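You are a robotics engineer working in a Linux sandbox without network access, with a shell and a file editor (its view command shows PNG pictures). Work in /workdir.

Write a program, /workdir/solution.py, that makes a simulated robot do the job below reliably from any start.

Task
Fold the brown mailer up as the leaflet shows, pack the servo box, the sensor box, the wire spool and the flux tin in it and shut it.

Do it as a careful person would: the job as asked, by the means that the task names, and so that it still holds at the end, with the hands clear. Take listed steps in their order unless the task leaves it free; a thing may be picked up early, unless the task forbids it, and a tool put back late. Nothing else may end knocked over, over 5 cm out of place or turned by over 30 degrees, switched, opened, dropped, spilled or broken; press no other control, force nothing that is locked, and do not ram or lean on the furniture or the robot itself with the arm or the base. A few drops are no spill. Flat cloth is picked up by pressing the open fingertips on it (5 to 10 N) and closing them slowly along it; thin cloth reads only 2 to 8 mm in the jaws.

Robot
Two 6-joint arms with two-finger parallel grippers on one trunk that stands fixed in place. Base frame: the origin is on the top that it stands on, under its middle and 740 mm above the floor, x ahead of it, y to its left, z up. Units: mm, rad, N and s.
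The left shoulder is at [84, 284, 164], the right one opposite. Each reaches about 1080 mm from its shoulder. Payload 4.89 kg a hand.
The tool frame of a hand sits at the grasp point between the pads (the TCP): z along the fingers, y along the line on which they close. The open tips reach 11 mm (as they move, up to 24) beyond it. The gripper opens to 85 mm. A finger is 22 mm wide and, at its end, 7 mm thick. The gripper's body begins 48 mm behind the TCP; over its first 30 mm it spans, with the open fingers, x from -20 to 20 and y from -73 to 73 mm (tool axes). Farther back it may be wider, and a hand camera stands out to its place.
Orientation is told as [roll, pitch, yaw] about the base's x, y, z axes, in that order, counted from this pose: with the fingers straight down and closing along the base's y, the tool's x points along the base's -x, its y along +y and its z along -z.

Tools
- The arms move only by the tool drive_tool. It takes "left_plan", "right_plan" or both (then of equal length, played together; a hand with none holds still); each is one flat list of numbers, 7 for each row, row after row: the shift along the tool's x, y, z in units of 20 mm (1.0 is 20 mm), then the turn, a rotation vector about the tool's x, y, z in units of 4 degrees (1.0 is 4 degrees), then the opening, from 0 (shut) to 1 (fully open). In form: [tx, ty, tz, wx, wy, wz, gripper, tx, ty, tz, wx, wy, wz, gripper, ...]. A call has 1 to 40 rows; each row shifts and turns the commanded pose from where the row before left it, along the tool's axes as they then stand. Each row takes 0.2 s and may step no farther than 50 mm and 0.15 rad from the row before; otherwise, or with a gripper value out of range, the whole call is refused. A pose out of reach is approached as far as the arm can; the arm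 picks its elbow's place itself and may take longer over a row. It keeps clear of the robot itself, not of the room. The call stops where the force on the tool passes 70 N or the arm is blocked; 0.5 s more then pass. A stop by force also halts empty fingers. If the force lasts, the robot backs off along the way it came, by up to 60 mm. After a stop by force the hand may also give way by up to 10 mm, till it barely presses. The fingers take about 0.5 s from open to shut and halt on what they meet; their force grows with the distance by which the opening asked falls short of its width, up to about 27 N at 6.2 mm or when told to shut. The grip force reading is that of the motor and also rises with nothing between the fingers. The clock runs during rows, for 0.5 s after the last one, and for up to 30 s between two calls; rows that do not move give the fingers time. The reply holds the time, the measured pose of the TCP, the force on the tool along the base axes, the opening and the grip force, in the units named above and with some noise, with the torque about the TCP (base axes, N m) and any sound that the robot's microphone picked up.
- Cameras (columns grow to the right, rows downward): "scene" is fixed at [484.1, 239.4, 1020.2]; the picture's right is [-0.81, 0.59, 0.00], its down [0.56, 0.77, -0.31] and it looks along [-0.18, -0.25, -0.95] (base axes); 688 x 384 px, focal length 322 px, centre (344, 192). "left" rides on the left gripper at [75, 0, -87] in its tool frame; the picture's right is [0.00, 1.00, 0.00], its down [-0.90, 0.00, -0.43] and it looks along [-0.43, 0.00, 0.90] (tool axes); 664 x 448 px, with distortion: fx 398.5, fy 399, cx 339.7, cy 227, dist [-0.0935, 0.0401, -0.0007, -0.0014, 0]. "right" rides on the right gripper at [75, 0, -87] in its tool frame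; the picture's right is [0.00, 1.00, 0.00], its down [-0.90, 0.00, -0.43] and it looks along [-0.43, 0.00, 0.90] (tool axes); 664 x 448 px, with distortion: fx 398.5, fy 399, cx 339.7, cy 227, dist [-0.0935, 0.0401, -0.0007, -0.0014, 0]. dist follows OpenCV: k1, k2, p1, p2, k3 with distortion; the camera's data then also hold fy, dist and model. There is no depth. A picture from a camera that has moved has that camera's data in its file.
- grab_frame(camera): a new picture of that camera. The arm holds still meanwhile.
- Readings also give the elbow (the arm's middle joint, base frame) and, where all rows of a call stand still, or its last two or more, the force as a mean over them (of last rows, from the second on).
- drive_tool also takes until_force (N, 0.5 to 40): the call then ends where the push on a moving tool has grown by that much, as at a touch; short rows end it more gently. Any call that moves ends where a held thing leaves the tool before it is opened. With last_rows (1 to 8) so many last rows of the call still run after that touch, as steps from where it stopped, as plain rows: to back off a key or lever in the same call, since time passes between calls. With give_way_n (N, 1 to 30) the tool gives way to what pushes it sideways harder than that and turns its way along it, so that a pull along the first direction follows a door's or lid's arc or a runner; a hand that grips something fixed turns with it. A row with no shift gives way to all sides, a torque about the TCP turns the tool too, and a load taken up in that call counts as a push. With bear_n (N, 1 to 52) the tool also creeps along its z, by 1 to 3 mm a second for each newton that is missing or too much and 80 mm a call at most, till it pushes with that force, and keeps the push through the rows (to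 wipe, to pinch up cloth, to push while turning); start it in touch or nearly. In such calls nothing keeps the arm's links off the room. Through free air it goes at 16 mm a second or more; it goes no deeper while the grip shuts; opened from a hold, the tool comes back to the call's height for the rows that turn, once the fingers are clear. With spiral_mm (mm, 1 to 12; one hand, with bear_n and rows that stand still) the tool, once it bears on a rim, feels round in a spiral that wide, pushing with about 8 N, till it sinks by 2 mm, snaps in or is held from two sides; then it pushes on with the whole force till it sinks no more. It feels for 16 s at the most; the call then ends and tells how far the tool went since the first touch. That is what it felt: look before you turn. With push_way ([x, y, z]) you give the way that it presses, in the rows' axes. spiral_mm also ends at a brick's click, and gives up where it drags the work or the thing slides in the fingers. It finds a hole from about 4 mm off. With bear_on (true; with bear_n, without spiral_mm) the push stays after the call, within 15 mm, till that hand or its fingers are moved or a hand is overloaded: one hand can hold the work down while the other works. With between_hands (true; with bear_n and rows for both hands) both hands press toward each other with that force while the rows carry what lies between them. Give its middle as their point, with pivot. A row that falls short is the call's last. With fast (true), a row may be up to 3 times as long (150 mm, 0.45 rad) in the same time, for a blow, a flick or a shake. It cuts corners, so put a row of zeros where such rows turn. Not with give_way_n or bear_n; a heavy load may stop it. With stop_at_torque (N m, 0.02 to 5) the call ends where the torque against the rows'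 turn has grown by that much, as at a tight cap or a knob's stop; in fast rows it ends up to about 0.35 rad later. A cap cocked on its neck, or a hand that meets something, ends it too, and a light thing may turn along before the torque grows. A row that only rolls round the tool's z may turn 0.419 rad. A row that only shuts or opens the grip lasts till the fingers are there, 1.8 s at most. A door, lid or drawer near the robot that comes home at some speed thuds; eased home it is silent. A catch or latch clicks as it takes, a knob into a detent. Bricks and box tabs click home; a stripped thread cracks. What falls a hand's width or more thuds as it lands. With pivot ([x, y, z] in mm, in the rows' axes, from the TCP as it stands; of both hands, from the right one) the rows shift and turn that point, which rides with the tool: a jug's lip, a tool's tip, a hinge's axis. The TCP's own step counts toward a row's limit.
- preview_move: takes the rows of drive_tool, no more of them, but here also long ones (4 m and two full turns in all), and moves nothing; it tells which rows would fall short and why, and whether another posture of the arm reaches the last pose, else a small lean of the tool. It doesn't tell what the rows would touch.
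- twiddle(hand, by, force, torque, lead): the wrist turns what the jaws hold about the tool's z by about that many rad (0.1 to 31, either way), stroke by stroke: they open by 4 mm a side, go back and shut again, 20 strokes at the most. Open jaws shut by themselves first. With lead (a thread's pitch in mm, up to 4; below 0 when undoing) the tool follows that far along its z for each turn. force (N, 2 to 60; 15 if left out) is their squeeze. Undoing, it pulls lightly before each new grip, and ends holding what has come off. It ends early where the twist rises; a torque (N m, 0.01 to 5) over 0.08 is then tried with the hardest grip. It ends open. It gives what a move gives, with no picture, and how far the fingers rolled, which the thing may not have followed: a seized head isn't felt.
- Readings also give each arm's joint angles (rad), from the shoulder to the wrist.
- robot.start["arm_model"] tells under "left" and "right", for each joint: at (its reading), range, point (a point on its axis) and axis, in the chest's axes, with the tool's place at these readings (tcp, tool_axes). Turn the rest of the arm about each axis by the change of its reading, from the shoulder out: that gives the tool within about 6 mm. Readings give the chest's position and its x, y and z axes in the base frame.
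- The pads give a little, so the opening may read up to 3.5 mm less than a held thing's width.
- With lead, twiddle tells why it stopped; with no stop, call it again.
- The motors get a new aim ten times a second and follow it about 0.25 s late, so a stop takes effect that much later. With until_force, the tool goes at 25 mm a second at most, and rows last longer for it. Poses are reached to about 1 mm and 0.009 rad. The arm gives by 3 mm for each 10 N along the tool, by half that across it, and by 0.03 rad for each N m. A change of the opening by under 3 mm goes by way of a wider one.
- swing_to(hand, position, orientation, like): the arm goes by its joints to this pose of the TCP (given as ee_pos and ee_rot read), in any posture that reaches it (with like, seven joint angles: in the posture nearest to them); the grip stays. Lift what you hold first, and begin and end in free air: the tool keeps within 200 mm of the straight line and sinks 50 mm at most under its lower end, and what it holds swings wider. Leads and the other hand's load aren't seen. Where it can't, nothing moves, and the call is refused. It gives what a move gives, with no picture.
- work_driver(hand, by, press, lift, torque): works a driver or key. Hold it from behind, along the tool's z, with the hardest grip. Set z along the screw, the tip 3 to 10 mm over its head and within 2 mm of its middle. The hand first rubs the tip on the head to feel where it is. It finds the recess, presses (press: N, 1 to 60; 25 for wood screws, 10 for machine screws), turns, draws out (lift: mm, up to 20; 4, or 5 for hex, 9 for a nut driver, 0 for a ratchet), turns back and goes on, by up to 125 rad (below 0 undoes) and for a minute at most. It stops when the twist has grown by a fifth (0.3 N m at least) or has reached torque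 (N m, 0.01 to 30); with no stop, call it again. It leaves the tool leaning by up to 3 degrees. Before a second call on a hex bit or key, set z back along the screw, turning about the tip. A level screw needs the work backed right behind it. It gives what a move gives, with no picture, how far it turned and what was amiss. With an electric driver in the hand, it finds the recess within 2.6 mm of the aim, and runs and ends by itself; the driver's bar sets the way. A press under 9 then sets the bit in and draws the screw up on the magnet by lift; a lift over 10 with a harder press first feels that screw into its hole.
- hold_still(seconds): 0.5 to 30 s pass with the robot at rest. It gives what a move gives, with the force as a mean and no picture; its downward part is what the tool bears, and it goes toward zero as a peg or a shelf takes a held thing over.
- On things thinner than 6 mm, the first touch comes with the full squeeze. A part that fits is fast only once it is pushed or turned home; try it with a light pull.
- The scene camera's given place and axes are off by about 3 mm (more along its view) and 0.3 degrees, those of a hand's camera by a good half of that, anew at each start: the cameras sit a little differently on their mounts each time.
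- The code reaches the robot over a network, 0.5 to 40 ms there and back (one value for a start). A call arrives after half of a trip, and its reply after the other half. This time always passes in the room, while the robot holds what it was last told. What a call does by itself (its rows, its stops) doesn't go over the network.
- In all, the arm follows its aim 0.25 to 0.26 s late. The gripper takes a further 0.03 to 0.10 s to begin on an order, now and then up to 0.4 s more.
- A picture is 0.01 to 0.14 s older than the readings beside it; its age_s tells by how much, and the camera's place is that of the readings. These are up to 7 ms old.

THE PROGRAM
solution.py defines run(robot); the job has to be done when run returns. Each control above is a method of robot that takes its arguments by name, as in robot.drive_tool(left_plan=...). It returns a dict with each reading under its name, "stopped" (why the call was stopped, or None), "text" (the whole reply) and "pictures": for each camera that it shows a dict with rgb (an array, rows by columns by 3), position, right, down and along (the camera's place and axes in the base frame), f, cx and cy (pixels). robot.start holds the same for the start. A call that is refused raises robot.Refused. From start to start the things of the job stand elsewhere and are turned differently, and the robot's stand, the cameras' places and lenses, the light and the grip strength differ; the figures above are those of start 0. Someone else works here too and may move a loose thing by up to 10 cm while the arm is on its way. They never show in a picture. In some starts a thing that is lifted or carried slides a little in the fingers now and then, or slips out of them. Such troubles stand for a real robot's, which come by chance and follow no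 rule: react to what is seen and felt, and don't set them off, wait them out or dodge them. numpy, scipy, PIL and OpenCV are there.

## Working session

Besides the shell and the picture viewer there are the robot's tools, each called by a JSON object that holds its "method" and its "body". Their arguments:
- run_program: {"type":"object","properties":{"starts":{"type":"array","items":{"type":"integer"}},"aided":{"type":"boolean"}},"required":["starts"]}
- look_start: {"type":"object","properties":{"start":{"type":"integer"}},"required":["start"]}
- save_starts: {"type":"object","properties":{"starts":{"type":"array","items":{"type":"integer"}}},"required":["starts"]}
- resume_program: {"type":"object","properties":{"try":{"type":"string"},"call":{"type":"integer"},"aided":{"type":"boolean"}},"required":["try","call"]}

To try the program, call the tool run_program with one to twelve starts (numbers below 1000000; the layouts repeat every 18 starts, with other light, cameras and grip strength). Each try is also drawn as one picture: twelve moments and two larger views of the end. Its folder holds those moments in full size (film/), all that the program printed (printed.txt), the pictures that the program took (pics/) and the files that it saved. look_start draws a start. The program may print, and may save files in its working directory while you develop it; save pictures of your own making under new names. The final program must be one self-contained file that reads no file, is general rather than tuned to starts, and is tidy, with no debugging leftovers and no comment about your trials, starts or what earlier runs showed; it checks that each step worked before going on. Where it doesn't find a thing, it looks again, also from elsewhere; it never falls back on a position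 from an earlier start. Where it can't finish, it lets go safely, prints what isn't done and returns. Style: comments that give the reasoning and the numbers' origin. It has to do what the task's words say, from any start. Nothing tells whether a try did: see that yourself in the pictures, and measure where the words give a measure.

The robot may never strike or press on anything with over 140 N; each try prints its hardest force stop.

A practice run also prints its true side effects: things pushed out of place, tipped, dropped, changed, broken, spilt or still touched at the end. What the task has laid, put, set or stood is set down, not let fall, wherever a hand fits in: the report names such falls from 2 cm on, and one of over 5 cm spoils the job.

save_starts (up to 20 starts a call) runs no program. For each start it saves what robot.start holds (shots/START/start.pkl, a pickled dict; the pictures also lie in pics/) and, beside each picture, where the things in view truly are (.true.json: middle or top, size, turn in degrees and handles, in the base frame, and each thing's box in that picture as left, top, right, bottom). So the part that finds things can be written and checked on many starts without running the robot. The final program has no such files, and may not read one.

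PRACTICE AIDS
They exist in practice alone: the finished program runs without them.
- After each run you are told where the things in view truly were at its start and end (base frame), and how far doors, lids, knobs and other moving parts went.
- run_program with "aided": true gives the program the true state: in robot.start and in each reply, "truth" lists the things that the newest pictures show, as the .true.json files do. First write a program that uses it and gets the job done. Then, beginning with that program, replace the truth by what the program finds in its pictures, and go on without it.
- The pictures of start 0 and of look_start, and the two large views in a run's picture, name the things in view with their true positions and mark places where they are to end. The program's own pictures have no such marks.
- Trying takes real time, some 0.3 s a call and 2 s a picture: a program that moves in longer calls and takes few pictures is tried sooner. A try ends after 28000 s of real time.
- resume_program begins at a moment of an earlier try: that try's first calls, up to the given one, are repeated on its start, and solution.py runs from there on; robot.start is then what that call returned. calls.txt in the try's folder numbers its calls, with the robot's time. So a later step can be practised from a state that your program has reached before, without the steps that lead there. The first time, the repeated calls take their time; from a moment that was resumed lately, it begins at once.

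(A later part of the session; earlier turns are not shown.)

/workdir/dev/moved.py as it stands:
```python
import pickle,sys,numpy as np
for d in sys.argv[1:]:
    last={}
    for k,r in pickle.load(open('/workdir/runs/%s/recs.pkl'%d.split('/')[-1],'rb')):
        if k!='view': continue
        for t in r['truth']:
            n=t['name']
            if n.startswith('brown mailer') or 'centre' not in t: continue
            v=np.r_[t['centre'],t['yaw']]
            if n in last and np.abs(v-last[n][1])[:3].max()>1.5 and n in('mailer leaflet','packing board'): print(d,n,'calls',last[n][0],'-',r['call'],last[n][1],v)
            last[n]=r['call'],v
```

```bash
cd /workdir; cat src/70_bench.py src/72_look.py
```

```text
# ---------------------------------------------------------------------------- getting about
LOAD_RADIUS = np.array([42.0])  # round the middle of the pads, enough for any of the things to pack
HOMES = np.array(list(itertools.product((150.0, 300, 450), (-280, -420, -560), (330, 430))))  # for the right hand


class Bench:
    """The robot at its table: gets the hands about."""

    def __init__(self, robot):
        self.arms = Arms(robot)
        self.room = self.leaflet = self.mailer = self.holding = None

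    def slack_function(self, hand, opening, alone=False):
        other = self.arms.balls(OTHER[hand])
        other = [part[-len(LINK_RADII):][FIXED_LINKS] for part in other] if alone else other
        card = list(self.mailer.slabs().values()) if self.mailer else []
        gripper = np.zeros(len(gripper_balls(opening)[1]), bool)
        moving, outer = ~np.r_[gripper, FIXED_LINKS], ~np.r_[gripper, LOW_LINKS]

        def slack_of(q):
            slack, balls, radii = self.room.arm_slack(hand, q, opening)
            if self.arms.carrying == hand:
                load = balls[..., :PAD_BALLS, :].mean(-2, keepdims=True)
                slack = np.minimum(slack, slab_gap(card + self.room.things, load, LOAD_RADIUS))
            # Work may lie closer to the leaflet than travel should, so a lack of that gap counts for less.
            past_leaflet = slab_gap([self.leaflet], balls[..., outer, :], radii[outer]) - LEAFLET_GAP
            return np.minimum.reduce([slack, ball_gap(balls, radii, *other) - HANDS_GAP - 6 - self.room.caution,
                                      np.maximum(past_leaflet, past_leaflet / 4),
                                      slab_gap(card, balls[..., moving, :], radii[moving]) - 12])
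        return slack_of

    def path_to(self, hand, p, R, opening, alone=False, detours=True):
        goal, reach = inverse_kinematics(hand, p, R)
        slack_of = self.slack_function(hand, max(opening, self.arms.opening[hand]), alone)
        if reach < 0 or slack_of(goal) < -12:
            return None
        return find_path(hand, self.arms.joints(hand), goal, slack_of, self.arms.trail[hand], detours)

    def travel(self, hand, p, R, opening):
        """Take a hand through free air to a pose; the other arm makes way if need be."""
        path = self.path_to(hand, p, R, opening)
        if path is None and not self.holding:
            wanted = self.path_to(hand, p, R, opening, alone=True)
            if wanted:
                line = np.vstack([joint_line(a, b, 90) for a, b in zip(wanted, wanted[1:])])
                self.park(OTHER[hand], self.room.arm_slack(hand, line, opening, rough=True)[1:])
                path = self.path_to(hand, p, R, opening)
        if path is None:
            raise NoWay(f"the {hand} arm has no free way")
        self.arms.follow(hand, path, opening, rest=2)

    def park(self, hand, *keep_off):
        """Take an arm to the nearest posture that is well clear of some sets of balls."""
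        arms = self.arms
        now, opening = arms.joints(hand), arms.opening[hand]
        balls = np.vstack([np.column_stack([b.reshape(-1, 3), np.resize(r, b.size // 3)]) for b, r in keep_off])
        balls = np.vstack([balls, balls + [0, 0, 70, 0]])  # an arm that hangs just over the other one boxes it in
        balls = balls[np.unique(np.round(balls / 25), axis=0, return_index=True)[1]]

        def gap_at(q):
            own, radii = self.room.arm_slack(hand, q, opening, rough=True)[1:]
            moving = length(own - ARM_BASE * MIRROR[hand] * [1, 1, 0.5]) > 125
            return ball_gap(own[moving], radii[moving], balls[:, :3], balls[:, 3])

        if gap_at(now) > 45:
            return
        p, R = arms.aim[hand]
        rng = np.random.default_rng(1)
        upright = tool_axes(np.degrees(np.arctan2(R[1, 0], R[0, 0])))
        p = p + rng.normal(size=(300, 3)) * [200, 200, 0] + EZ * rng.uniform(0, 350, (300, 1))
        q, reach = inverse_kinematics(hand, p, np.array([R, upright] * 150))
        slack_of = self.slack_function(hand, opening)
        q = q[(reach > 0.05) & (slack_of(q) > 3)]
        gap = np.array([gap_at(posture) for posture in q])
        cost = length((q - now) * JOINT_SWEEP) + 8 * np.maximum(80 - gap, 0) + 15 * np.maximum(20 - slack_of(q), 0)
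        for i in [i for i in np.argsort(cost) if gap[i] > HANDS_GAP + 15][:6]:
            path = find_path(hand, now, q[i], slack_of, arms.trail[hand])
            if path:
                return arms.follow(hand, path)
        raise NoWay(f"the {hand} arm cannot make way")

    def clear_away(self, hand, *keep_off):
        """Park an arm; if the other one has it boxed in, that one draws back first."""
        try:
            self.park(hand, *keep_off)
        except Trouble:
            balls, radii = self.arms.balls(hand)
            self.park(OTHER[hand], (balls, radii + 90))
            self.park(hand, *keep_off)

    def rise_over_leaflet(self, hand):
        """A hand may begin so close to the leaflet, even astride of its edge, that straight up is its only safe way."""
        lack = LEAFLET_SLOPE[2] + 2 * LEAFLET_GAP + tip_reach(FULL_OPENING) - self.arms.aim[hand][0][2]
        if lack > 0 and slab_gap([self.leaflet], *self.arms.balls(hand)) < 2 * LEAFLET_GAP:
            self.arms.shift(hand, lack * EZ, step=15)

    def go_home(self, hand):
        """Take an arm to a plain posture in open air on its own side, from which most ways are free."""
        arms, p = self.arms, HOMES * MIRROR[hand]
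        q, reach = inverse_kinematics(hand, p, np.broadcast_to(TOOL_DOWN, (len(p), 3, 3)))
        slack_of = self.slack_function(hand, arms.opening[hand])
        slack = np.minimum(slack_of(q), 100 * reach)
        for i in np.argsort(-slack)[:2]:
            path = slack[i] > 0 and find_path(hand, arms.joints(hand), q[i], slack_of, arms.trail[hand])
            if path:
                return arms.follow(hand, path)

    def swept(self, hand, move):
        return self.room.pose_slack(hand, *self.mailer.to_base(move.p, move.R), move.opening)[2:]


# ---------------------------------------------------------------------------- looking
CAMERA_PLACE, CAMERA_AXES = np.array([75.0, 0, -87]), unit([[0, 1, 0], [-0.9, 0, -0.43], [-0.43, 0, 0.9]])
CAMERA_FIELD = np.array([0.78, 0.53])  # tangents of half a picture's width and height
GAZE = unit([-0.23, 0, 0.97])  # the middle of what the fingers leave free of the picture, in tool axes
VIEW_TOOLS = np.array([tool_axes(side, lean, side + aside) for side in range(0, 360, 30)
                       for lean, aside in ((0, 0), (18, 0), (35, 0), (-15, 0), (25, 90), (25, -90))])
LOAD_CORNERS = np.array(list(itertools.product((-26, 26), (-31, 31), (0, 32))))  # round a thing in the fingers, in tool axes
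SEEN, HINTED = 0.42, 0.2  # scores of a thing that is plainly seen, and of a trace that is worth a closer look


class Lookout(Bench):
    """Keeps track of the room, the mailer and the things to pack."""

    def __init__(self, robot):
        super().__init__(robot)
        self.mounts = {camera: np.zeros(6) for camera in CAMERA_SLOTS}
        self.things, self.board = things_to_pack(), None
        self.doubted = False  # whether a glance has led to a second look since the last step

    def view(self, camera, picture=None):
        balls, radii = zip(*[self.arms.balls(hand) for hand in HANDS])
        return View(picture or self.arms.picture(camera), np.vstack(balls), np.concatenate(radii), camera).corrected(self.mounts[camera])

    def of_mailer(self, view):
        """The board and the leaflet's drawings are as brown as the mailer, and the things hide parts of it."""
        hulls = [self.leaflet.corners(), self.board.corners(BOARD_TOP / 2)]
        for thing in self.things:
            if thing.packed:
                thing.place = self.spot_for(thing)
            if thing.place is not None:
                slab = thing.slab().grown(5)
                hulls.append(np.vstack([slab.corners(slab.half), slab.corners(-slab.half)]))
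        if self.arms.carrying:
            p, R = self.arms.pose(self.arms.carrying)
            hulls.append(p + LOAD_CORNERS @ R.T)
        return functools.reduce(View.without, hulls, view)

    def telling(self, eye, shown):
        """Narrows a viewpoint's shown() to the points that of_mailer leaves in its picture."""
        return lambda points: shown(points) & ~(self.leaflet.met_by(eye, points) | self.board.met_by(eye, points))

    def spot_for(self, thing):
        return self.mailer.place + self.mailer.axes @ [*thing.spot, 0]

    def view_from_best(self, target, distances, doubt, hands=HANDS):
        """Take a free hand to a viewpoint, and a picture from there. doubt(hand, eye, axes, shown) is what
        a viewpoint would leave open, where shown(points) tells which of some points it sees."""
        arms, R = self.arms, np.tile(VIEW_TOOLS, (len(distances), 1, 1))
        eyes = target - np.repeat(distances, len(VIEW_TOOLS))[:, None] * (R @ GAZE)
        p, options, rated = eyes - R @ CAMERA_PLACE, [], []
        for hand in hands:
            if not self.holding or self.holding[0] != hand:
                q, reach = inverse_kinematics(hand, p, R)
                some = np.flatnonzero(reach > 0)
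                costs = (length((q[some] - arms.joints(hand)) * JOINT_SWEEP) / 600
                         - comfort(self.slack_function(hand, arms.opening[hand])(q[some]) - 5))
                options += [(cost, hand, i, q[i]) for cost, i in zip(costs, some) if np.isfinite(cost)]
        for cost, hand, i, q in sorted(options, key=lambda option: option[0])[:90]:
            if len(rated) > 9 and cost > min(rated)[0]:
                break
            own, other = self.room.arm_slack(hand, q, arms.opening[hand])[1:], arms.balls(OTHER[hand])
            balls, radii = np.vstack([own[0], other[0], MAST_BALLS[:, :3]]), np.r_[own[1], other[1], MAST_BALLS[:, 3]]
            axes = CAMERA_AXES @ R[i].T

            def shown(points):
                rays = unit(points - eyes[i])
                framed = (np.abs(rays @ axes[:2].T) < (rays @ axes[2])[:, None] * CAMERA_FIELD).all(1)
                return framed & ~hidden(eyes[i], rays, balls, radii + 5)
            rated.append((cost + doubt(hand, eyes[i], axes, shown), hand, i))
        for detours, count in ((False, 10), (True, 3)):
            for _, hand, i in sorted(rated)[:count]:
                path = self.path_to(hand, p[i], R[i], arms.opening[hand], detours=detours)
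                if path:
                    arms.follow(hand, path, rest=2)
                    return self.view(hand)
        raise Trouble("no hand gets to where it could look")

    def view_points(self, points, distances, facing=EZ):
        return self.view_from_best(points.mean(0), distances, lambda hand, eye, axes, shown: 12 * (1 - shown(points).mean())
                                   + 4 * (1 - unit(eye - points.mean(0)) @ facing))

    def view_mailer(self, state, information, wanted, contest=None, distances=(300, 380), hands=HANDS):
        """A view from where the standard deviations of a state would come closest to the wanted ones, and a contest be settled."""
        rims = Rims(state)
        weights = 0.3 + np.minimum(length(rims.motions[3:]).T @ (1 / wanted[3:SHAPE]), 1)

        def doubt(hand, eye, axes, shown):
            shown = self.telling(eye, shown)
            visible = shown(rims.points)
            return (((sigmas(information + rims.promise(hand, eye, axes, visible)) / wanted) ** 2).sum() + 3 * (1 - visible.mean())
                    + (4 * contest.doubts(eye, shown).sum() if contest else 0))
        return self.of_mailer(self.view_from_best(weights @ rims.points / weights.sum(), distances, doubt, hands))

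    def find_room(self, views, margin):
        """Returns whether all was plainly seen. The leaflet and the board are taken so much bigger than they are."""
        table = find_table(views)
        leaflet, leaflet_score = find_leaflet(views, table)
        self.leaflet = leaflet_slab(leaflet)
        views = [view.without(self.leaflet.corners()) for view in views]
        blank, blank_score = find_blank(views, table)
        self.mailer = Mailer(*blank)
        board, board_score = find_board(views, table, self.mailer)
        self.board = Slab([*board[:2], BOARD_TOP / 2], turn(EZ, board[2]), centred(BOARD), BOARD_TOP / 2)
        loaded_board = Slab([*board[:2], 13], self.board.axes, centred(BOARD), 14)
        self.room = Room(table, walls_by(table, leaflet, board), [self.leaflet.grown(margin), loaded_board.grown(margin / 4)])
        return min(leaflet_score, blank_score, board_score) > 0.25

    def survey(self):
        """A first guess at the room from the start's pictures is enough to go and look at its parts."""
        views = [self.view(camera, picture) for camera, picture in self.arms.robot.start["pictures"].items()]
        self.find_room(views, 40)
        for hand in HANDS:
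            with contextlib.suppress(Trouble):
                self.rise_over_leaflet(hand)
        for distances in ((450, 550), (350, 620), (400, 500)):
            for points, facing in ((self.board.corners(), EZ), (self.leaflet.corners(), self.leaflet.axes[:, 2]),
                                   (self.mailer.origin + rim_points(FLAT) @ self.mailer.axes.T, EZ)):
                with contextlib.suppress(Trouble):
                    views.append(self.view_points(np.vstack([points, points.mean(0)]), distances, facing))
            views.append(self.view("scene"))
            if self.find_room(views, 0):
                break
            self.find_room(views, 40)
            views = views[-8:]
        else:
            raise Trouble("the blank, the board or the leaflet was not found")
        self.calibrate()
        for view in views:
            self.note_things(view)

    def calibrate(self):
        """The flat blank, seen from several sides, tells how the hands' cameras sit on their mounts."""
        state, views = state_of(self.mailer), []
        spread, wanted = spreads(30, 0.01, 0.65), spreads(1.0, np.inf, 0.16)
        wanted[CAMERA_SLOTS["scene"]] = np.inf
        fit = Fit(state, np.diag(spread ** -2.0), spread, 1.0)
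        for hand in HANDS:
            with contextlib.suppress(Trouble):
                self.clear_away(OTHER[hand], (self.mailer.origin + np.outer([100, 250, 400], EZ), np.full(3, 170.0)))
            for _ in range(3):
                with contextlib.suppress(Trouble):
                    view = self.view_mailer(state, fit.information, wanted, None, (240, 360), [hand])
                    alone = self.judge([view], [state], {}, spreads(15, 0.01))
                    if alone.match < 0.7:
                        continue
                    # Pictures from before someone moved the blank are of no use any more.
                    views = views * bool(length((alone.state - state)[:3] * [1, 1, 3]) < 14) + [view]
                    state[:3] = alone.state[:3] if len(views) == 1 else state[:3]
                    fit = refined(views, state, state, spread, (8, 6, 4, 2.5, 2, 2))
                    state[:3], self.mailer = fit.state[:3], self.mailer.moved(*fit.state[:3])
        if not views:
            raise Trouble("the blank cannot be made out")
        self.mounts.update({hand: fit.state[CAMERA_SLOTS[hand]] for hand in HANDS})

    def judge(self, views, guesses, limits, spread):
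        fit = fitted(views, guesses, limits, spread)
        if borne_out(views, fit, 0.8):
            return fit
        return refitted(views, views + [self.of_mailer(self.view("scene"))], fit, guesses, limits, spread)

    def adopt(self, state):
        mailer = mailer_of(state)
        self.mailer = mailer.folded({name: 90.0 for name in held_fast(mailer.folds)})

    def look(self, outcomes=({},), limits=None, place=4.0, keenness=2.0):
        """See what became of the mailer. Outcomes are likely changes of its folds, the likeliest first; limits are the
        ranges of the creases that may have changed, first the one that matters most and should be seen to so many degrees."""
        limits, guesses = limits or {}, [state_of(self.mailer.folded(changes)) for changes in outcomes]
        spread, views = spreads(place, 2.0, special={name: 12 for name in limits}), []
        wanted = spreads(0.9, np.inf, np.inf, {name: 5 if i else keenness for i, name in enumerate(limits)})
        wanted[CAMERA_SLOTS["scene"]] = np.inf
        fit, before = Fit(guesses[0], np.diag(spread ** -2.0), spread, 0.0), self.mailer
        try:
            for _ in range(3):
                self.adopt(fit.state)
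                expected, *rivals = [np.r_[fit.state[:3], state[3:]] for state in guesses + [fit.state]]
                views.append(self.view_mailer(fit.state, fit.information, wanted, Contest(expected, rivals)))
                fit = self.judge(views, guesses, limits, spread)
                if fit.match > 0.75 and (fit.sigma < 2.6 * wanted).all() and (len(views) > 1 or oddity(fit.state, expected) < 0.5):
                    break
        finally:
            self.mailer = before
        if not pinned_down(fit):
            raise Lost("the mailer cannot be made out")
        self.adopt(fit.state)

    def seek_mailer(self):
        """Look all over the table for a mailer that is not where it should be."""
        views, table = [self.view("scene")], self.room.table
        for y in (-350, 0, 350):
            with contextlib.suppress(Trouble):
                views.append(self.view_points(table.at(0, y) + np.vstack([ring(300, 0, 8), ring(120, 0, 8)]), (500, 600)))
        places = np.array([(*table.at(x, y)[:2], yaw) for x in range(-375, 376, 25) for y in range(-550, 551, 25)
                           for yaw in range(0, 360, 20)])
        self.adopt(relocated([self.of_mailer(view) for view in views], state_of(self.mailer), places, 10))

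    def glance(self, hand):
        """Check and sharpen what is known of the mailer, from where a hand is about to go in. Such a picture may
        show little of it, so one that does not fit is followed up by a proper look, but only once."""
        view = self.view(hand)
        views = [self.of_mailer(view)]
        fit = fitted(views, [state_of(self.mailer)], {}, spreads(2.2, 2.0))
        if borne_out(views, fit, 0.62):
            self.adopt(fit.state)
        elif not self.doubted:
            self.doubted = True
            raise Surprise("the mailer does not look as it did")
        return view

    def might_be(self, alternatives):
        """Which of some other foldings of the shut box the pictures cannot rule out."""
        box = self.mailer.folded({"lid": 90.0, "tuck": 90.0})
        contest, possible = Contest(state_of(box), [state_of(box.folded(changes)) for changes in alternatives]), np.ones(len(alternatives), bool)

        def doubt(hand, eye, axes, shown):
            return 25 * contest.doubts(eye, self.telling(eye, shown))[possible].mean()

        for _ in range(3):
            view = self.view_from_best(box.origin + 75 * EZ, (300, 380), doubt)
            possible &= ~contest.refuted(self.of_mailer(view))
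            if not possible.any():
                break
        return possible

    def support(self, point):
        """The height of what a thing at this point would stand on; None off the table."""
        if (np.abs(self.mailer.from_base(point)[:2]) < [SIDE_X, WALL_Y]).all():
            return CARD
        if self.board.distance(point * [1, 1, 0] + EZ) < 3:
            return BOARD_TOP
        return 0.0 if self.room.on_table(point) > 0 else None

    def note_things(self, view, things=None, enough=SEEN):
        """Take over the places of those things that a view shows, and return them. Off the board they are obstacles of their own."""
        view, found = view.without(self.leaflet.corners()), []
        for thing in things or self.things:
            score, place, foot = thing.sought(view, self.support)
            if score > enough:
                if thing.place is not None:  # a box looks the same when turned by half, a round thing always
                    place[2] = thing.place[2] + (0 if thing.round else wrap(place[2] - thing.place[2], 180))
                thing.place, thing.foot = place, foot
                found.append(thing)
        self.room.things[2:] = [thing.slab() for thing in self.things if thing.place is not None and not thing.foot]
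        return found

    def search(self, thing):
        """Look for a thing: where it was, wherever the scene camera has a trace of it, and then all over the table."""
        def targets():
            if thing.place is not None:
                yield thing.slab().origin, 110
            yield self.board.origin, 150
            yield self.mailer.origin, 120
            if self.note_things(self.view("scene"), [thing], HINTED):
                yield thing.slab().origin, 60
            spots = [self.room.table.at(x, y) for x in (-280, 0, 280) for y in (-450, -150, 150, 450)]
            yield from [(spot, 170) for spot in sorted(spots, key=lambda spot: length(spot - self.board.origin))]

        for middle, radius in targets():
            with contextlib.suppress(Trouble):
                points = middle + np.vstack([ring(radius, 0, 8), ring(radius / 3, 0, 8)])
                view = self.view_points(points, (330, 420))
                if thing in self.note_things(view, [other for other in self.things if other is thing or not other.packed]):
                    return
        raise Trouble(f"the {thing.name} was not found")
```

```bash
cd /workdir; cat dev/rows.sh; cat dev/rep.sh; dev/rows.sh 052_start70 400 440; grep -n "" runs/052_start70/printed.txt | tail -40
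```

```text
#!/bin/sh
# rows.sh RUNDIR A B
awk -v a=$2 -v b=$3 '{ n=-1; if ($1 ~ /^#/) n=substr($1,2)+0; else if ($1 ~ /^\[/) n=substr($1,2)+0; if (n>=a && n<=b && $0 !~ /judge/) print substr($0,1,210) }' /workdir/runs/$1/rows.txt | head -70
#!/bin/sh
cd /workdir; date; for d in runs/$1_*; do echo == $d; grep "\] (\|FAILED\|CRASH\|END\|Not \|FINAL\|might_be.*True\|PREVIEW\|is folded" $d/log.txt | cut -c1-250; echo BAD $(grep -c BAD $d/log.txt) $(grep -m1 BAD $d/log.txt | cut -c1-150); grep "^\[[0-9]* t[0-9]*\] [a-z]" $d/log.txt | cut -d' ' -f3- | sort | uniq -c | grep -v "^ *1 "; python3 dev/moved.py $d; done
[400 t847]     things 400 right serv [2.1 6.5 0.1 0. ] sens [-0.8 -1.2  0.2 -0.5] wire MISSED flux [-1.8 -1.3  0.  -0.5]
 #401 l t849 [ -8.   -2.1 168.6] F [ 0.6  0.2 -0.5] w25.8  H [-0.1 -0.2 -0.5] [3.  0.3] -0   
 #402 r t854 [ -30.8 -338.3  106.2] F [-0.  0. -0.] w72.3  H [-0.4 -0.5  0.1] [3.  0.3] -0   
[403 t854]     things 403 right serv [-0.2 -0.5 -0.8  0. ]
 #404 r t855 [ -47.6 -389.8   60. ] F [-0.5 -0.8 -0.9] w72.3  H [-0.8  0.6  0. ] [3.  0.3] -0   
 #405 r t857 [ -51.1 -408.7   39.9] F [ 0.9  0.9 -0.3] w72.3  H [-0.   0.1  0.1] [3.  0.3] -0   
 #406 r t859 [ -51.3 -409.    40.4] F [-0.2  0.3  0.4] w51.2  H [ 0.   0.  -0.2] [3.  0.3] -0   
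 #407 r t860 [ -52.1 -409.    50.1] F [-0.7  0.1 -0.7] w51.2  H [ 0.6 -0.5  0. ] [3.  0.3] -0   
 #408 r t861 [ -37.8 -369.2   92. ] F [ 0.6  0.2 -0.9] w51.2  H [ 0.8 -0.4  0.1] [3.  0.3] -0   
 #409 r t863 [  46.3 -273.9  103. ] F [ 0.1  0.2 -0.5] w51.2  H [ 0.6 -0.2  0.1] [3.  0.3] -0   
 #410 r t865 [  -3.  -293.8   68. ] F [-0.7 -0.4 -0.2] w51.2  H [-0.2 -0.4 -0.4] [3.  0.3] -0   
 #411 r t866 [  -3.9 -293.1   57.4] F [0.2 1.1 1.1] w51.2  H [-0.5 -0.3 -0.8] [3.  0.3] -0  stopped in row 5 (right hand): the force on the tool changed by as much as was asked; the commanded pose now l 
 #412 l t867 [ -8.7  -0.8 169.6] F [ 0.  -0.1 -1.4] w25.8  H [-0.3 -0.   1. ] [3.  0.3] -0   
 #413 r t869 [  -3.7 -292.6  117.4] F [ 0.3  0.2 -1. ] w51.2  H [0.4 0.2 0. ] [3.  0.3] -0   
[413 t869] (something is in the way of the servo box)
 #414 r t871 [ -36.6 -362.    97.4] F [-0.  -0.1 -0.2] w51.2  H [-0.1 -0.3 -0.2] [3.  0.3] -0   
 #415 r t873 [ -53.9 -412.    61.5] F [-0.5  0.7  0.1] w51.2  H [ 0.9 -0.3  0.7] [3.  0.3] -0   
 #416 r t875 [ -53.6 -412.7   40.6] F [ 0.5 -0.3  0. ] w51.2  H [-0.3 -1.1  0. ] [3.  0.3] -0  stopped in row 10 (right hand): the force on the tool changed by as much as was asked; the commanded pose now  
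 #417 r t876 [ -54.3 -412.6   40.4] F [0.3 0.2 0.1] w71.9  H [ 0.8  0.4 -0.3] [3.  0.3] -0   
 #418 r t879 [ -32.7 -345.4  105.8] F [-0.2  0.2  0.1] w71.9  H [-2.   0.9 -0.3] [3.  0.3] -0   
 #419 l t883 [ 38.3 117.4 322.2] F [-0.   0.3  0.3] w25.8  H [ 0.8 -0.4  0.5] [3.  0.3] -0   
[420 t883]     look err [1.1 5.9 0.6] front=90(-6) BAD
 #421 r t886 [ -38.1 -368.9  335.7] F [-0.7  0.3  0.8] w71.9  H [-0.6  0.5 -0.1] [-1.2 -5.9] -1   
[422 t886]     things 422 right serv [-1.3 -0.8  0.2  0. ] sens MISSED wire [-0.3 -1.4  0.   0. ] flux MISSED
 #423 r t889 [  74.9 -362.9  342.9] F [0.2 0.2 0. ] w71.9  H [-0.2 -0.9  0.5] [-1.2 -5.9] -1   
[424 t889]     things 424 right serv MISSED sens [-1.  -0.8 -1.  -0.5] wire [-2.  -1.1  0.   0. ] flux MISSED
 #425 r t893 [ -41.  -357.5  107.2] F [ 0.2  0.2 -0.2] w71.9  H [ 0.1  0.4 -0.1] [-1.2 -5.9] -1   
[426 t893]     things 426 right serv [-0.8 -0.6  0.2  0. ]
 #427 r t894 [ -54.6 -400.2   59. ] F [-0.5  1.3 -0.5] w71.9  H [0.1 0.4 0.5] [-1.2 -5.9] -1   
 #428 r t896 [ -57.9 -414.4   46.2] F [ 0.2 -0.1  0.1] w71.9  H [ 0.5 -0.5 -0.1] [-1.2 -5.9] -1   
[428 t896] (the right arm fell short)
 #429 r t897 [ -54.2 -403.9   59.2] F [ 0.   0.4 -0.7] w71.9  H [-0.2  0.6 -0.2] [-1.2 -5.9] -1   
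 #430 r t899 [ -40.4 -361.2  112.2] F [ 0.1 -0.7 -0.4] w71.9  H [ 0.3 -0.2 -0.7] [-1.2 -5.9] -1   
 #431 l t903 [-47.9 276.7 431. ] F [ 0.1  0.5 -0.9] w25.8  H [ 0.5 -0.4 -0.1] [-1.2 -5.9] -1   
 #432 r t906 [ 174.3 -259.5  329.8] F [-0.7  0.4  0.4] w71.9  H [ 0.7  0.2 -0.2] [-1.2 -5.9] -1   
 #433 l t906 [-47.8 276.6 430.8] F [ 0.1  0.1 -0.1] w25.8  H [-0.6 -0.5 -0.1] [-1.2 -5.9] -1   
 #434 l t911 [ 39.  118.  321.8] F [ 0.1 -0.3  0. ] w25.8  H [ 0.4 -0.8 -0.8] [-1.2 -5.9] -1   
[435 t911]     look err [1.5 2.4 0.6]  
 #436 r t914 [  29.8 -327.4  307.2] F [-0.3 -0.1  0.1] w71.9  H [-0.7  0.2 -0.1] [-1.5 -2.4] -1   
[437 t914]     things 437 right serv [-1.6 -1.1  0.2  0. ] sens MISSED wire [-0.6 -2.7  0.   0. ] flux [-1.3 -1.4  0.  -0.5]
[437 t914]   slide left clamp [311.8  -2.8  -7.4] [ 423.8 -226.8  337.6] 9
 #438 r t919 [-101.9 -347.6  519.7] F [-0.6 -0.1 -0.2] w71.9  H [-0.2  0.9 -0.1] [-1.5 -2.4] -1   
 #439 l t922 [-27.8 -56.  151.3] F [ 0.1 -0.5 -0.2] w25.8  H [-0.6 -0.2 -0.8] [-1.5 -2.4] -1   
[440 t922]     glance m0.99 s0.00 moved [-1.   0.2  0.2] err [0.5 2.5 0.8]  
```

```bash
cd /workdir; grep -n "def lid_sweeps" -B45 -A75 src/60_moves.py
```

```text
376-
377-def tuck_grip(folds, x, sideways, spin):
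378-    """The key at which the fingers, coming over its rim, lie flat on the tuck flap."""
379-    tuck = fold_up(folds)["tuck"]
380-    R = tuck.axes @ turn(EZ, sideways) @ np.column_stack([EX, EZ, -EY]) @ turn(EZ, spin)
381-    return tuck.at(x, TUCK_Y + 12 + TIP[0] * abs(np.sin(np.radians(sideways)))) - TIP[2] * R[:, 2], R, folds
382-
383-
384-def tuck_clamps(folds):
385-    """Ways to keep the lid from swinging, by gripping its tuck flap."""
386-    keys = [(tuck_grip(folds, x, sideways, spin), abs(sideways) / 25)
387-            for x, sideways, spin in itertools.product((0, -40, 40), (0, 15, -15, 30, -30), (0, 180))]
388-    return [Move([backed_off(key, 105), backed_off(key, 60), backed_off(key, 15), key], 48.0, cost=cost, clamps=True)
389-            for key, cost in keys]
390-
391-
392-WING_OVERBEND, TUCK_BEND = 158.0, 102.0
393-
394-
395-def wing_pushes(folds, s):
396-    """A wing slips past the double wall only if it springs back to no less than a right angle."""
397-    name = "wing", s
398-    peak = {**folds, name: WING_OVERBEND}
399-    stages = [(folds, name, 13)] + stages_of(name, 13, folds, peak, 10) + stages_of(name, 13, peak, sprung_back(peak, folds), 3)
400-    out, reclined = 90 - 90 * s, turn(EX, (folds["back"] + folds["lid"] - 90) / 2)
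401-    ways = [((s * 132, 180), reclined @ tool_axes(side, lean, out), tool_axes(side, last_lean, out - s * aside), (lean + last_lean - 60) / 40)
402-            for lean, last_lean, aside, side in itertools.product((25, 45), (35, 50), (20, 50, 80), range(0, 360, 30))]
403-    return sweeps(stages, 10, ways, [name], leave=22)
404-
405-
406-def tuck_bends(folds):
407-    """The gripped tuck flap is turned about its crease. It is not overbent: its spring is what keeps the lid shut."""
408-    peak = {**folds, "tuck": TUCK_BEND}
409-    stages = [folds] + between(folds, peak, 7) + between(peak, sprung_back(peak, folds), 3)
410-    moves = []
411-    for x, sideways, spin in itertools.product((0, -30, 30), (0, 20, -20), (0, 180)):
412-        keys = [tuck_grip(f, x, sideways, spin) for f in stages]
413-        keys = [backed_off(keys[0], 105), backed_off(keys[0], 60)] + keys + [backed_off(keys[-1], 60), backed_off(keys[-1], 90)]
414-        moves.append(Move(keys, [48.0] * 3 + [24.0] * (len(keys) - 3), ["tuck"], abs(sideways) / 20 + abs(x) / 40, peak=9))
415-    return moves
416-
417-
418-SHUT_OPENING, TUCK_ENTRY = 46.0, 119.0
419-
420-
421:def lid_sweeps(folds):
422-    """The front fingertip draws the lid along by its tuck flap, till the rear one bears on the lid. From there
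423-    on the two hold the corner between them at a fixed angle and turn with it: the flap's rim clears the front
424-    wall only if it is bent by 104 degrees or more. Once it is in, the rear finger presses the lid down alone."""
425-    start, stages, moves = folds["lid"], [], []
426-    corners = [(start, folds["tuck"], 12), (min(start + 14, max(start, 24)), folds["tuck"] + 10, 12)]
427-    corners += [(max(lid, start), *tuck) for lid, *tuck in ((25, 82, 15), (36, 100, 17), (45, TUCK_ENTRY, 17))]
428-    corners += [(lid, TUCK_ENTRY, 17) for lid in (54, 62, 70)]
429-    for first, second in zip(corners, corners[1:]):
430-        for lid, tuck, overlap in np.linspace(first, second, int(np.ceil(max(second[0] - first[0], 1) / 12)) + 1)[bool(stages):]:
431-            stages.append(({**folds, "lid": lid, "tuck": tuck}, overlap))
432-    closing = [({**folds, "lid": lid, "tuck": tuck}, lean) for lid, tuck, lean in ((70, 103, 25), (80, 97, 22), (90, 90, 20))]
433-    tucks, lids = [fold_up(f)["tuck"] for f, _ in stages], [fold_up(f)["lid"] for f, _ in closing]
434-    for x, sideways, camera in itertools.product((0, -25, 25), (0, 12, -12), (0, 180)):
435-        def tool(lean):
436-            return turn(EY, sideways) @ tool_axes(camera, lean, -90)
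437-        front = -np.sign(tool(0)[1, 1])
438-        keys = [pushing(f, tuck, (0, 1), (x, TUCK_END), tool(max(f["lid"] - 45, 0)), overlap, False, SHUT_OPENING, front)
439-                for (f, overlap), tuck in zip(stages, tucks)]
440-        keys += [(tip_against(tool(lean), lid.at(x, TUCK_Y - 22, -CARD / 2), lid.axes[:, 2], SHUT_OPENING, -front), tool(lean), f)
441-                 for (f, lean), lid in zip(closing, lids)]
442-        near = backed_off(keys[0], 16 * unit(tucks[0].axes[:, 2] * [0, -1, -1]))
443-        moves.append(Move([backed_off(near, 60), near] + keys + [backed_off(keys[-1], 60 * EZ)], SHUT_OPENING,
444-                          ["tuck", "lid", "front"], abs(sideways) / 12 + abs(x) / 30))
445-    return with_clear_entry(moves)
446-
447-
448-LID_PLAY = 4.0  # mm; the front of a lid that is pressed home stands no higher than this above the walls
449-
450-
451-def lid_presses(folds):
452-    """The shut fingertips come down on the lid, a little behind the tuck flap's crease."""
453-    point, moves = fold_up(folds)["lid"].at(0, TUCK_Y - 20, -CARD / 2), []
454-    for camera, lean in itertools.product(range(0, 360, 45), (0, 15, -15)):
455-        R = tool_axes(camera, lean, camera)
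456-        key = tip_against(R, point, -EZ), R, folds
457-        moves.append(Move([backed_off(key, by * EZ) for by in (80, 30, LID_PLAY, 0)], 0.0, ["lid", "tuck"], abs(lean) / 15))
458-    return moves
459-
460-
461-def stowings(folds, thing):
462-    """Ways to lower a thing, held GRIP_HEIGHT above its foot, to its spot on the floor. Where the lid stands too
463-    close, the hand leans a little to the front; fingers that close from front and back then need more room there."""
464-    moves = []
465-    for camera, lean in itertools.product((0, 180) if thing.round else (90, -90), (0, 4) if thing.round else (0, 4, 8)):
466-        R = turn(EX, lean) @ tool_axes(camera)
467-        foot = np.array([*thing.spot, CARD + thing.size[1] / 2 * np.sin(np.radians(lean))]) + 0.8 * lean * thing.round * EY
468-        key = foot - (GRIP_HEIGHT + tip_reach(thing.width)) * R[:, 2], R, folds
469-        moves.append(Move([backed_off(key, by * EZ) for by in (110, 70, 8, 0)], thing.width + 7, cost=lean / 3, snug=10.0))
470-    return moves
471-
472-
473-def tilted(p, R, s):
474-    """A pose that rides along as the mailer is tipped by 8 degrees to lift one side flap off the table."""
475-    edge, tip = np.array([-s * SIDE_X, 0, 0]), turn(-s * EY, 8)
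476-    return edge + (p - edge) @ tip.T, tip @ R
477-
478-
479-def usable(holds, stages, leaning=()):
480-    """The card slack of holds that come in before some stages, stay through them and leave after them."""
481-    p, R = np.array([h.p for h in holds]), np.array([h.R for h in holds])
482-    openings, slack = np.array([h.opening for h in holds]), np.full(len(holds), 1e3)
483-    for folds, key in [(f, 3) for f in stages[::2]] + [(f, k) for f in (stages[-1], stages[0]) for k in (2, 1, 0)]:
484-        slabs = {name: slab for name, slab in fold_up(folds).items() if key < 3 or name not in leaning}
485-        for width in np.unique(openings):
486-            alive = (slack > 0) & (openings == width)
487-            slack[alive] = np.minimum(slack[alive], card_slack(slabs, p[alive, key], R[alive, key], width))
488-    return slack
489-
490-
491-def swivel_costs(moves, holds):
492-    """Fingertips that only press on the blank resist about 1 N m, so they should be in line with the push."""
493-    def tips(some, key):
494-        return np.array([m.p[key] + TIP[2] * m.R[key, :, 2] for m in some])
495-
496-    ways = unit((tips(moves, 2) - tips(moves, 1)) * [1, 1, 0] + 1e-6)
```

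```bash
cd /workdir; cat dev/rp.py | head -60; sed -n 1,200p dev/h.py
```

```text
import os; os.environ['OMP_NUM_THREADS']=os.environ['OPENBLAS_NUM_THREADS']='1'
import glob,pickle,json,sys,time
for _f in sorted(glob.glob('/workdir/src/*.py')): exec(compile(open(_f).read(),_f,'exec'))
np.set_printoptions(precision=1,suppress=True,linewidth=220)
SHORT={k:(k if isinstance(k,str) else ''.join(w[0] for w in k[0].split())+'+-'[k[1]<0]) for k in PANELS}
@functools.lru_cache(20)
def recs(d):
    R=pickle.load(open('/workdir/runs/%s/recs.pkl'%d,'rb')); fs=sorted((f[:-4] for f in glob.glob('/workdir/runs/%s/pics/*.png'%d) if '/000_' not in f),key=lambda f:int(f.split('/')[-1].split('_')[0]))
    V=[r for k,r in R if k=='view' and r['call']]
    for r,f in zip(V,fs): assert f.endswith(r['camera']),(f,r['call']); r['file']=f
    return R
def pic(d,r):
    f=r.get('file','/workdir/runs/%s/pics/000_%s'%(d,r['camera']))
    p=json.load(open(f+'.json')); p['rgb']=cv2.imread(f+'.png')[...,::-1]; return p
def view(d,r,mask=True):
    p=pic(d,r); v=View(p,r['balls'].astype(float),r['radii'].astype(float),r['camera']).corrected(r['mount']); rgb=np.ascontiguousarray(p['rgb'])
    if 'dist' in p: rgb=cv2.undistort(rgb,np.array([[v.focal[0],0,v.centre[0]],[0,v.focal[1],v.centre[1]],[0,0,1]]),np.array(p['dist'],float))
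    v.rgb=rgb; v.rec=r
    if mask and r['leaflet'] is not None: v=v.without(r['leaflet']).without(r['board'])
    return v
def overlay(v,states,cols=((0,255,0),(255,0,0),(0,0,255)),mode='rgb',text=''):
    im=v.rgb.copy() if mode=='rgb' else np.dstack([(255*v.brown).astype(np.uint8)]*3)
    im=(im*(0.55+0.45*v.free[...,None])).astype(np.uint8)
    for s,c in zip(states,cols):
        if s is None: continue
        for sl in mailer_of(s).slabs().values():
            cs=sl.corners()
            if ((cs-v.eye)@v.axes[2]).min()>1: cv2.polylines(im,[np.round(16*v.project(cs).clip(-3000,3000)).astype(np.int32)],True,c,1,cv2.LINE_AA,4)
    cv2.putText(im,text,(5,18),0,0.6,(255,255,0),2)
    return cv2.resize(im,(664,448))
def sheet(ims,name,cols=3,scale=0.75):
    ims=[cv2.resize(i,None,fx=scale,fy=scale,interpolation=cv2.INTER_AREA) for i in ims]
    ims+= [ims[0]*0]*(-len(ims)%cols)
    cv2.imwrite(name,np.vstack([np.hstack(ims[i:i+cols]) for i in range(0,len(ims),cols)])[...,::-1])
def judges(d): return [r for k,r in recs(d) if k=='judge']
def judge_at(d,call): return [j for j in judges(d) if j['views'][-1]['call']<=call][-1]

# ======== dev harness
import time, pickle, traceback, builtins, os, resource
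np.set_printoptions(precision=1,suppress=True,linewidth=220)
TN={'front':'front wall','back':'back wall','lid':'lid','tuck':'tuck flap'}
for s_,w_ in ((1,'right'),(-1,'left')):
    for a_,b_ in (('front ear','front ear'),('back ear','back ear'),('wing','lid wing'),('outer','outer wall'),('top','wall top'),('inner','inner wall')): TN[a_,s_]=w_+' '+b_
SHORT={k:(k if isinstance(k,str) else ''.join(w[0] for w in k[0].split())+'+-'[k[1]<0]) for k in TN}
class Enough(BaseException): pass
class Spy:
    def __init__(s,robot):
        s.r=robot; s.start=robot.start; s.Refused=robot.Refused; s.T={}; s.seen=set(); s.note(robot.start); s.b=None; s.n=0; s.told={}; s.h='left'; s.t=robot.start['time']; s.f=open('rows.txt','w')
    def note(s,l):
        s.seen=set()
        for t in l.get('truth',[]): s.T[t['name']]=t; s.seen.add(t['name'])
        return l
    def folds(s): return ' '.join('%s=%d'%(SHORT[k],s.T['brown mailer '+n]['now']) for k,n in TN.items() if 'brown mailer '+n in s.T and s.told.get(k,0)!=round(s.T['brown mailer '+n]['now']) and not s.told.update({k:round(s.T['brown mailer '+n]['now'])}))
    def __getattr__(s,name):
        f=getattr(s.r,name)
        def g(**k):
            if s.t>STOP_T: raise Enough()
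            l=s.note(f(**k)); s.n+=1; s.t=l.get('time',s.t)
            if name=='preview_move' and 'fall short' in l['text']: print('    PREVIEW',l['text'][:400].replace('\n',' '))
            if name in('drive_tool','hold_still'):
                h=s.h='left' if 'left_plan' in k else 'right' if 'right_plan' in k else s.h; m=s.b.mailer or Mailer(0,0,0); t=s.T.get('brown mailer',{})
                F=np.array(l.get(h+'_mean force',l[h+'_force']))
                builtins.print(' #%d %s t%.0f'%(s.n,h[0],l['time']),m.from_base(np.array(l[h+'_ee_pos'])),'F',F@m.axes,'w%.1f'%l[h+'_gripper_width'],s.folds(),'H',np.array(l[OTHER[h]+'_force'])@m.axes,m.from_base(np.array(t.get('centre',[0,0,0])))[:2],'%.0f'%wrap(t.get('yaw',0)-m.yaw),t.get('tilt') or '',(l['stopped'] or '')[:110],[x for x in l['text'].split('\n') if 'lick' in x or 'hear' in x or 'thud' in x] or '',file=s.f,flush=True)
            return l
        return g
_run=run
def run(robot):
    global print
    f=open('log.txt','w'); spy=Spy(robot); recs=[]; t0=time.time()
    def print(*a):
        for o in (f,spy.f): builtins.print('[%d t%.0f]'%(spy.n,spy.t),*a,file=o,flush=True)
    def true_mailer(b):
        t=spy.T.get('brown mailer')
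        return t and Mailer(t['centre'][0],t['centre'][1],t['yaw'],{**b.mailer.folds,**{k:spy.T['brown mailer '+n]['now'] for k,n in TN.items() if 'brown mailer '+n in spy.seen}})
    def compare(b,tag,names=()):
        m=true_mailer(b)
        if not m: return print('   ',tag,b.mailer.place,' '.join('%s=%.0f'%(SHORT[k],b.mailer.folds[k]) for k in names))
        e=np.r_[m.from_base(b.mailer.origin)[:2],wrap(b.mailer.yaw-m.yaw)]; d={k:b.mailer.folds[k]-m.folds[k] for k in TN}
        fast=[k for k in held_fast(m.folds) if k in held_fast(b.mailer.folds)]
        bad=length(e[:2])>4 or abs(e[2])>2.5 or any(abs(d[k])>10 for k in TN if k not in fast)
        print('   ',tag,'err',e,' '.join('%s=%.0f(%+.0f)'%(SHORT[k],m.folds[k],d[k]) for k in TN if k in names or abs(d[k])>4 and k not in fast),'BAD' if bad else '')
        if bad and OVERRIDE: b.adopt(state_of(m))
    def wrap_method(cls,name):
        def deco(g):
            old=getattr(cls,name); setattr(cls,name,lambda *a,**k:g(old,*a,**k))
        return deco
    @wrap_method(Lookout,'__init__')
    def _(old,b,r): spy.b=b; b.mailer=None; old(b,r)
    @wrap_method(Lookout,'view')
    def _(old,b,camera,picture=None):
        v=old(b,camera,picture); B=[b.arms.balls(h) for h in HANDS]
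        v.rec=dict(call=0 if picture else spy.n,camera=camera,balls=np.vstack([B[0][0],B[1][0]]).astype('f4'),radii=np.r_[B[0][1],B[1][1]].astype('f4'),mount=b.mounts[camera].copy(),truth=[spy.T[n] for n in spy.seen],leaflet=b.leaflet and b.leaflet.corners(),board=b.board and b.board.corners(4),pose=b.arms.pose(camera) if camera!='scene' else None)
        recs.append(('view',v.rec)); return v
    @wrap_method(Lookout,'judge')
    def _(old,b,views,guesses,limits,spread):
        t=time.process_time(); fit=old(b,views,guesses,limits,spread); m=true_mailer(b)
        recs.append(('judge',dict(views=[v.rec for v in views],guesses=guesses,limits=limits,spread=spread,state=fit.state,truth=m and state_of(m))))
        print('      judge',[v.rec['call'] for v in views],views[-1].camera,'match %.2f stray %.2f'%(fit.match,stray_share(views,fit.state)),'sig',fit.sigma[:3],[round(float(fit.sigma[SLOT[n]]),1) for n in limits],'%.1fs'%(time.process_time()-t)); return fit
    @wrap_method(Lookout,'look')
    def _(old,b,outcomes=({},),limits=None,**k):
        try: old(b,outcomes,limits,**k)
        except Trouble as e:
            print('    LOOK FAILED',e)
            if not OVERRIDE: raise
        compare(b,'look',list(limits or ()))
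    @wrap_method(Lookout,'glance')
    def _(old,b,hand):
        was=b.mailer.place
        prior=state_of(b.mailer)
        try: return old(b,hand)
        finally:
            m=true_mailer(b); recs.append(('glance',dict(view=[r for k,r in recs if k=='view'][-1],prior=prior,truth=m and state_of(m))))
            compare(b,'glance %s moved %s'%(last_match[0],b.mailer.place-was))
    global borne_out
    last_match=['']; old_borne=borne_out
    def borne_out(views,fit,match): last_match[0]='m%.2f s%.2f'%(fit.match,stray_share(views,fit.state)); return old_borne(views,fit,match)
    @wrap_method(Lookout,'find_room')
    def _(old,b,views,margin):
        r=old(b,views,margin); T=spy.T; ax=lambda s:np.degrees(np.arctan2(s.axes[1,0],s.axes[0,0]))
        tr=lambda key:[(np.array(t['centre'][:2]),t['yaw']) for n,t in T.items() if key in n and 'centre' in t][:1]
        print('    room',r,'table',b.room.table.origin[:2],'%.0f'%ax(b.room.table),'leaflet',(b.leaflet.origin+96*heading(ax(b.leaflet)+90))[:2],'%.0f'%ax(b.leaflet),tr('leaflet'),'board',b.board.origin[:2],'%.0f'%ax(b.board),tr('board'),'blank',b.mailer.place); return r
    @wrap_method(Lookout,'calibrate')
    def _(old,b):
        old(b); print('    mounts',*[np.round(b.mounts[h]*[1,1,1,10,10,10],1) for h in HANDS]); compare(b,'calibrated')
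    @wrap_method(Lookout,'note_things')
    def _(old,b,view,things=None,enough=SEEN):
        found=old(b,view,things,enough); out=[]
        for t in things or b.things:
            T=spy.T.get(t.name)
            if t in found: out.append('%s %s'%(t.name[:4],'%s/%s'%(t.place,t.foot) if not T else np.r_[t.place[:2]-T['centre'][:2],0 if t.round else wrap(t.place[2]-T['yaw'],180),t.foot+t.height/2-T['centre'][2]]))
            elif things: out.append(t.name[:4]+' MISSED')
            if things and T and t.foot==CARD: out.append('in box at %s %.0f'%(true_mailer(b).from_base(np.array(T['centre'])),wrap(T['yaw']-b.mailer.yaw,180)))
        print('    things',view.rec['call'],view.camera,*out); return found
    @wrap_method(Thing,'slide_in')
    def _(old,t,view,p,R):
        r=old(t,view,p,R); T=spy.T.get(t.name); print('    slide_in',r,T and (np.array(T['centre'])-p)@R); return r
    @wrap_method(Lookout,'might_be')
    def _(old,b,a): n=spy.n; r=old(b,a); print('    might_be',r,'calls',spy.n-n); return r
    @wrap_method(Worker,'slide')
    def _(old,b,h,g,c): print('  slide',h,'clamp' if g.clamps else 'drag',c[0],c[-1],len(c)); old(b,h,g,c)
    @wrap_method(Worker,'bring_out')
    def _(old,b,t): was=t.place; old(b,t); print('  brought out',was,t.place,b.grasp[1:])
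    @wrap_method(Worker,'prepare')
    def _(old,b,task):
        h,m=old(b,task); o=b.holding and b.holding[1]
        print('  prepared',h,m.p[2],m.R[2][:,2]*100,'hold',o and (o.p[3],o.R[3][:,2]*100),'cpu %.0f real %.0f mem %d'%(time.process_time(),time.time()-t0,resource.getrusage(0).ru_maxrss/1e3)); return h,m
    @wrap_method(Job,'stand_clear')
    def _(old,b):
        old(b); spy.grab_frame(camera='scene'); print('FINAL',' '.join('%s=%d'%(SHORT[k],spy.T['brown mailer '+n]['now']) for k,n in TN.items() if 'brown mailer '+n in spy.T))
    try: (RUN or _run)(spy)
    except Enough: print('ENOUGH')
    except Exception: print('CRASH',traceback.format_exc())
    print('END cpu %.0f real %.0f'%(time.process_time(),time.time()-t0),os.getpid(),os.cpu_count())
    pickle.dump(recs,open('recs.pkl','wb'))
```

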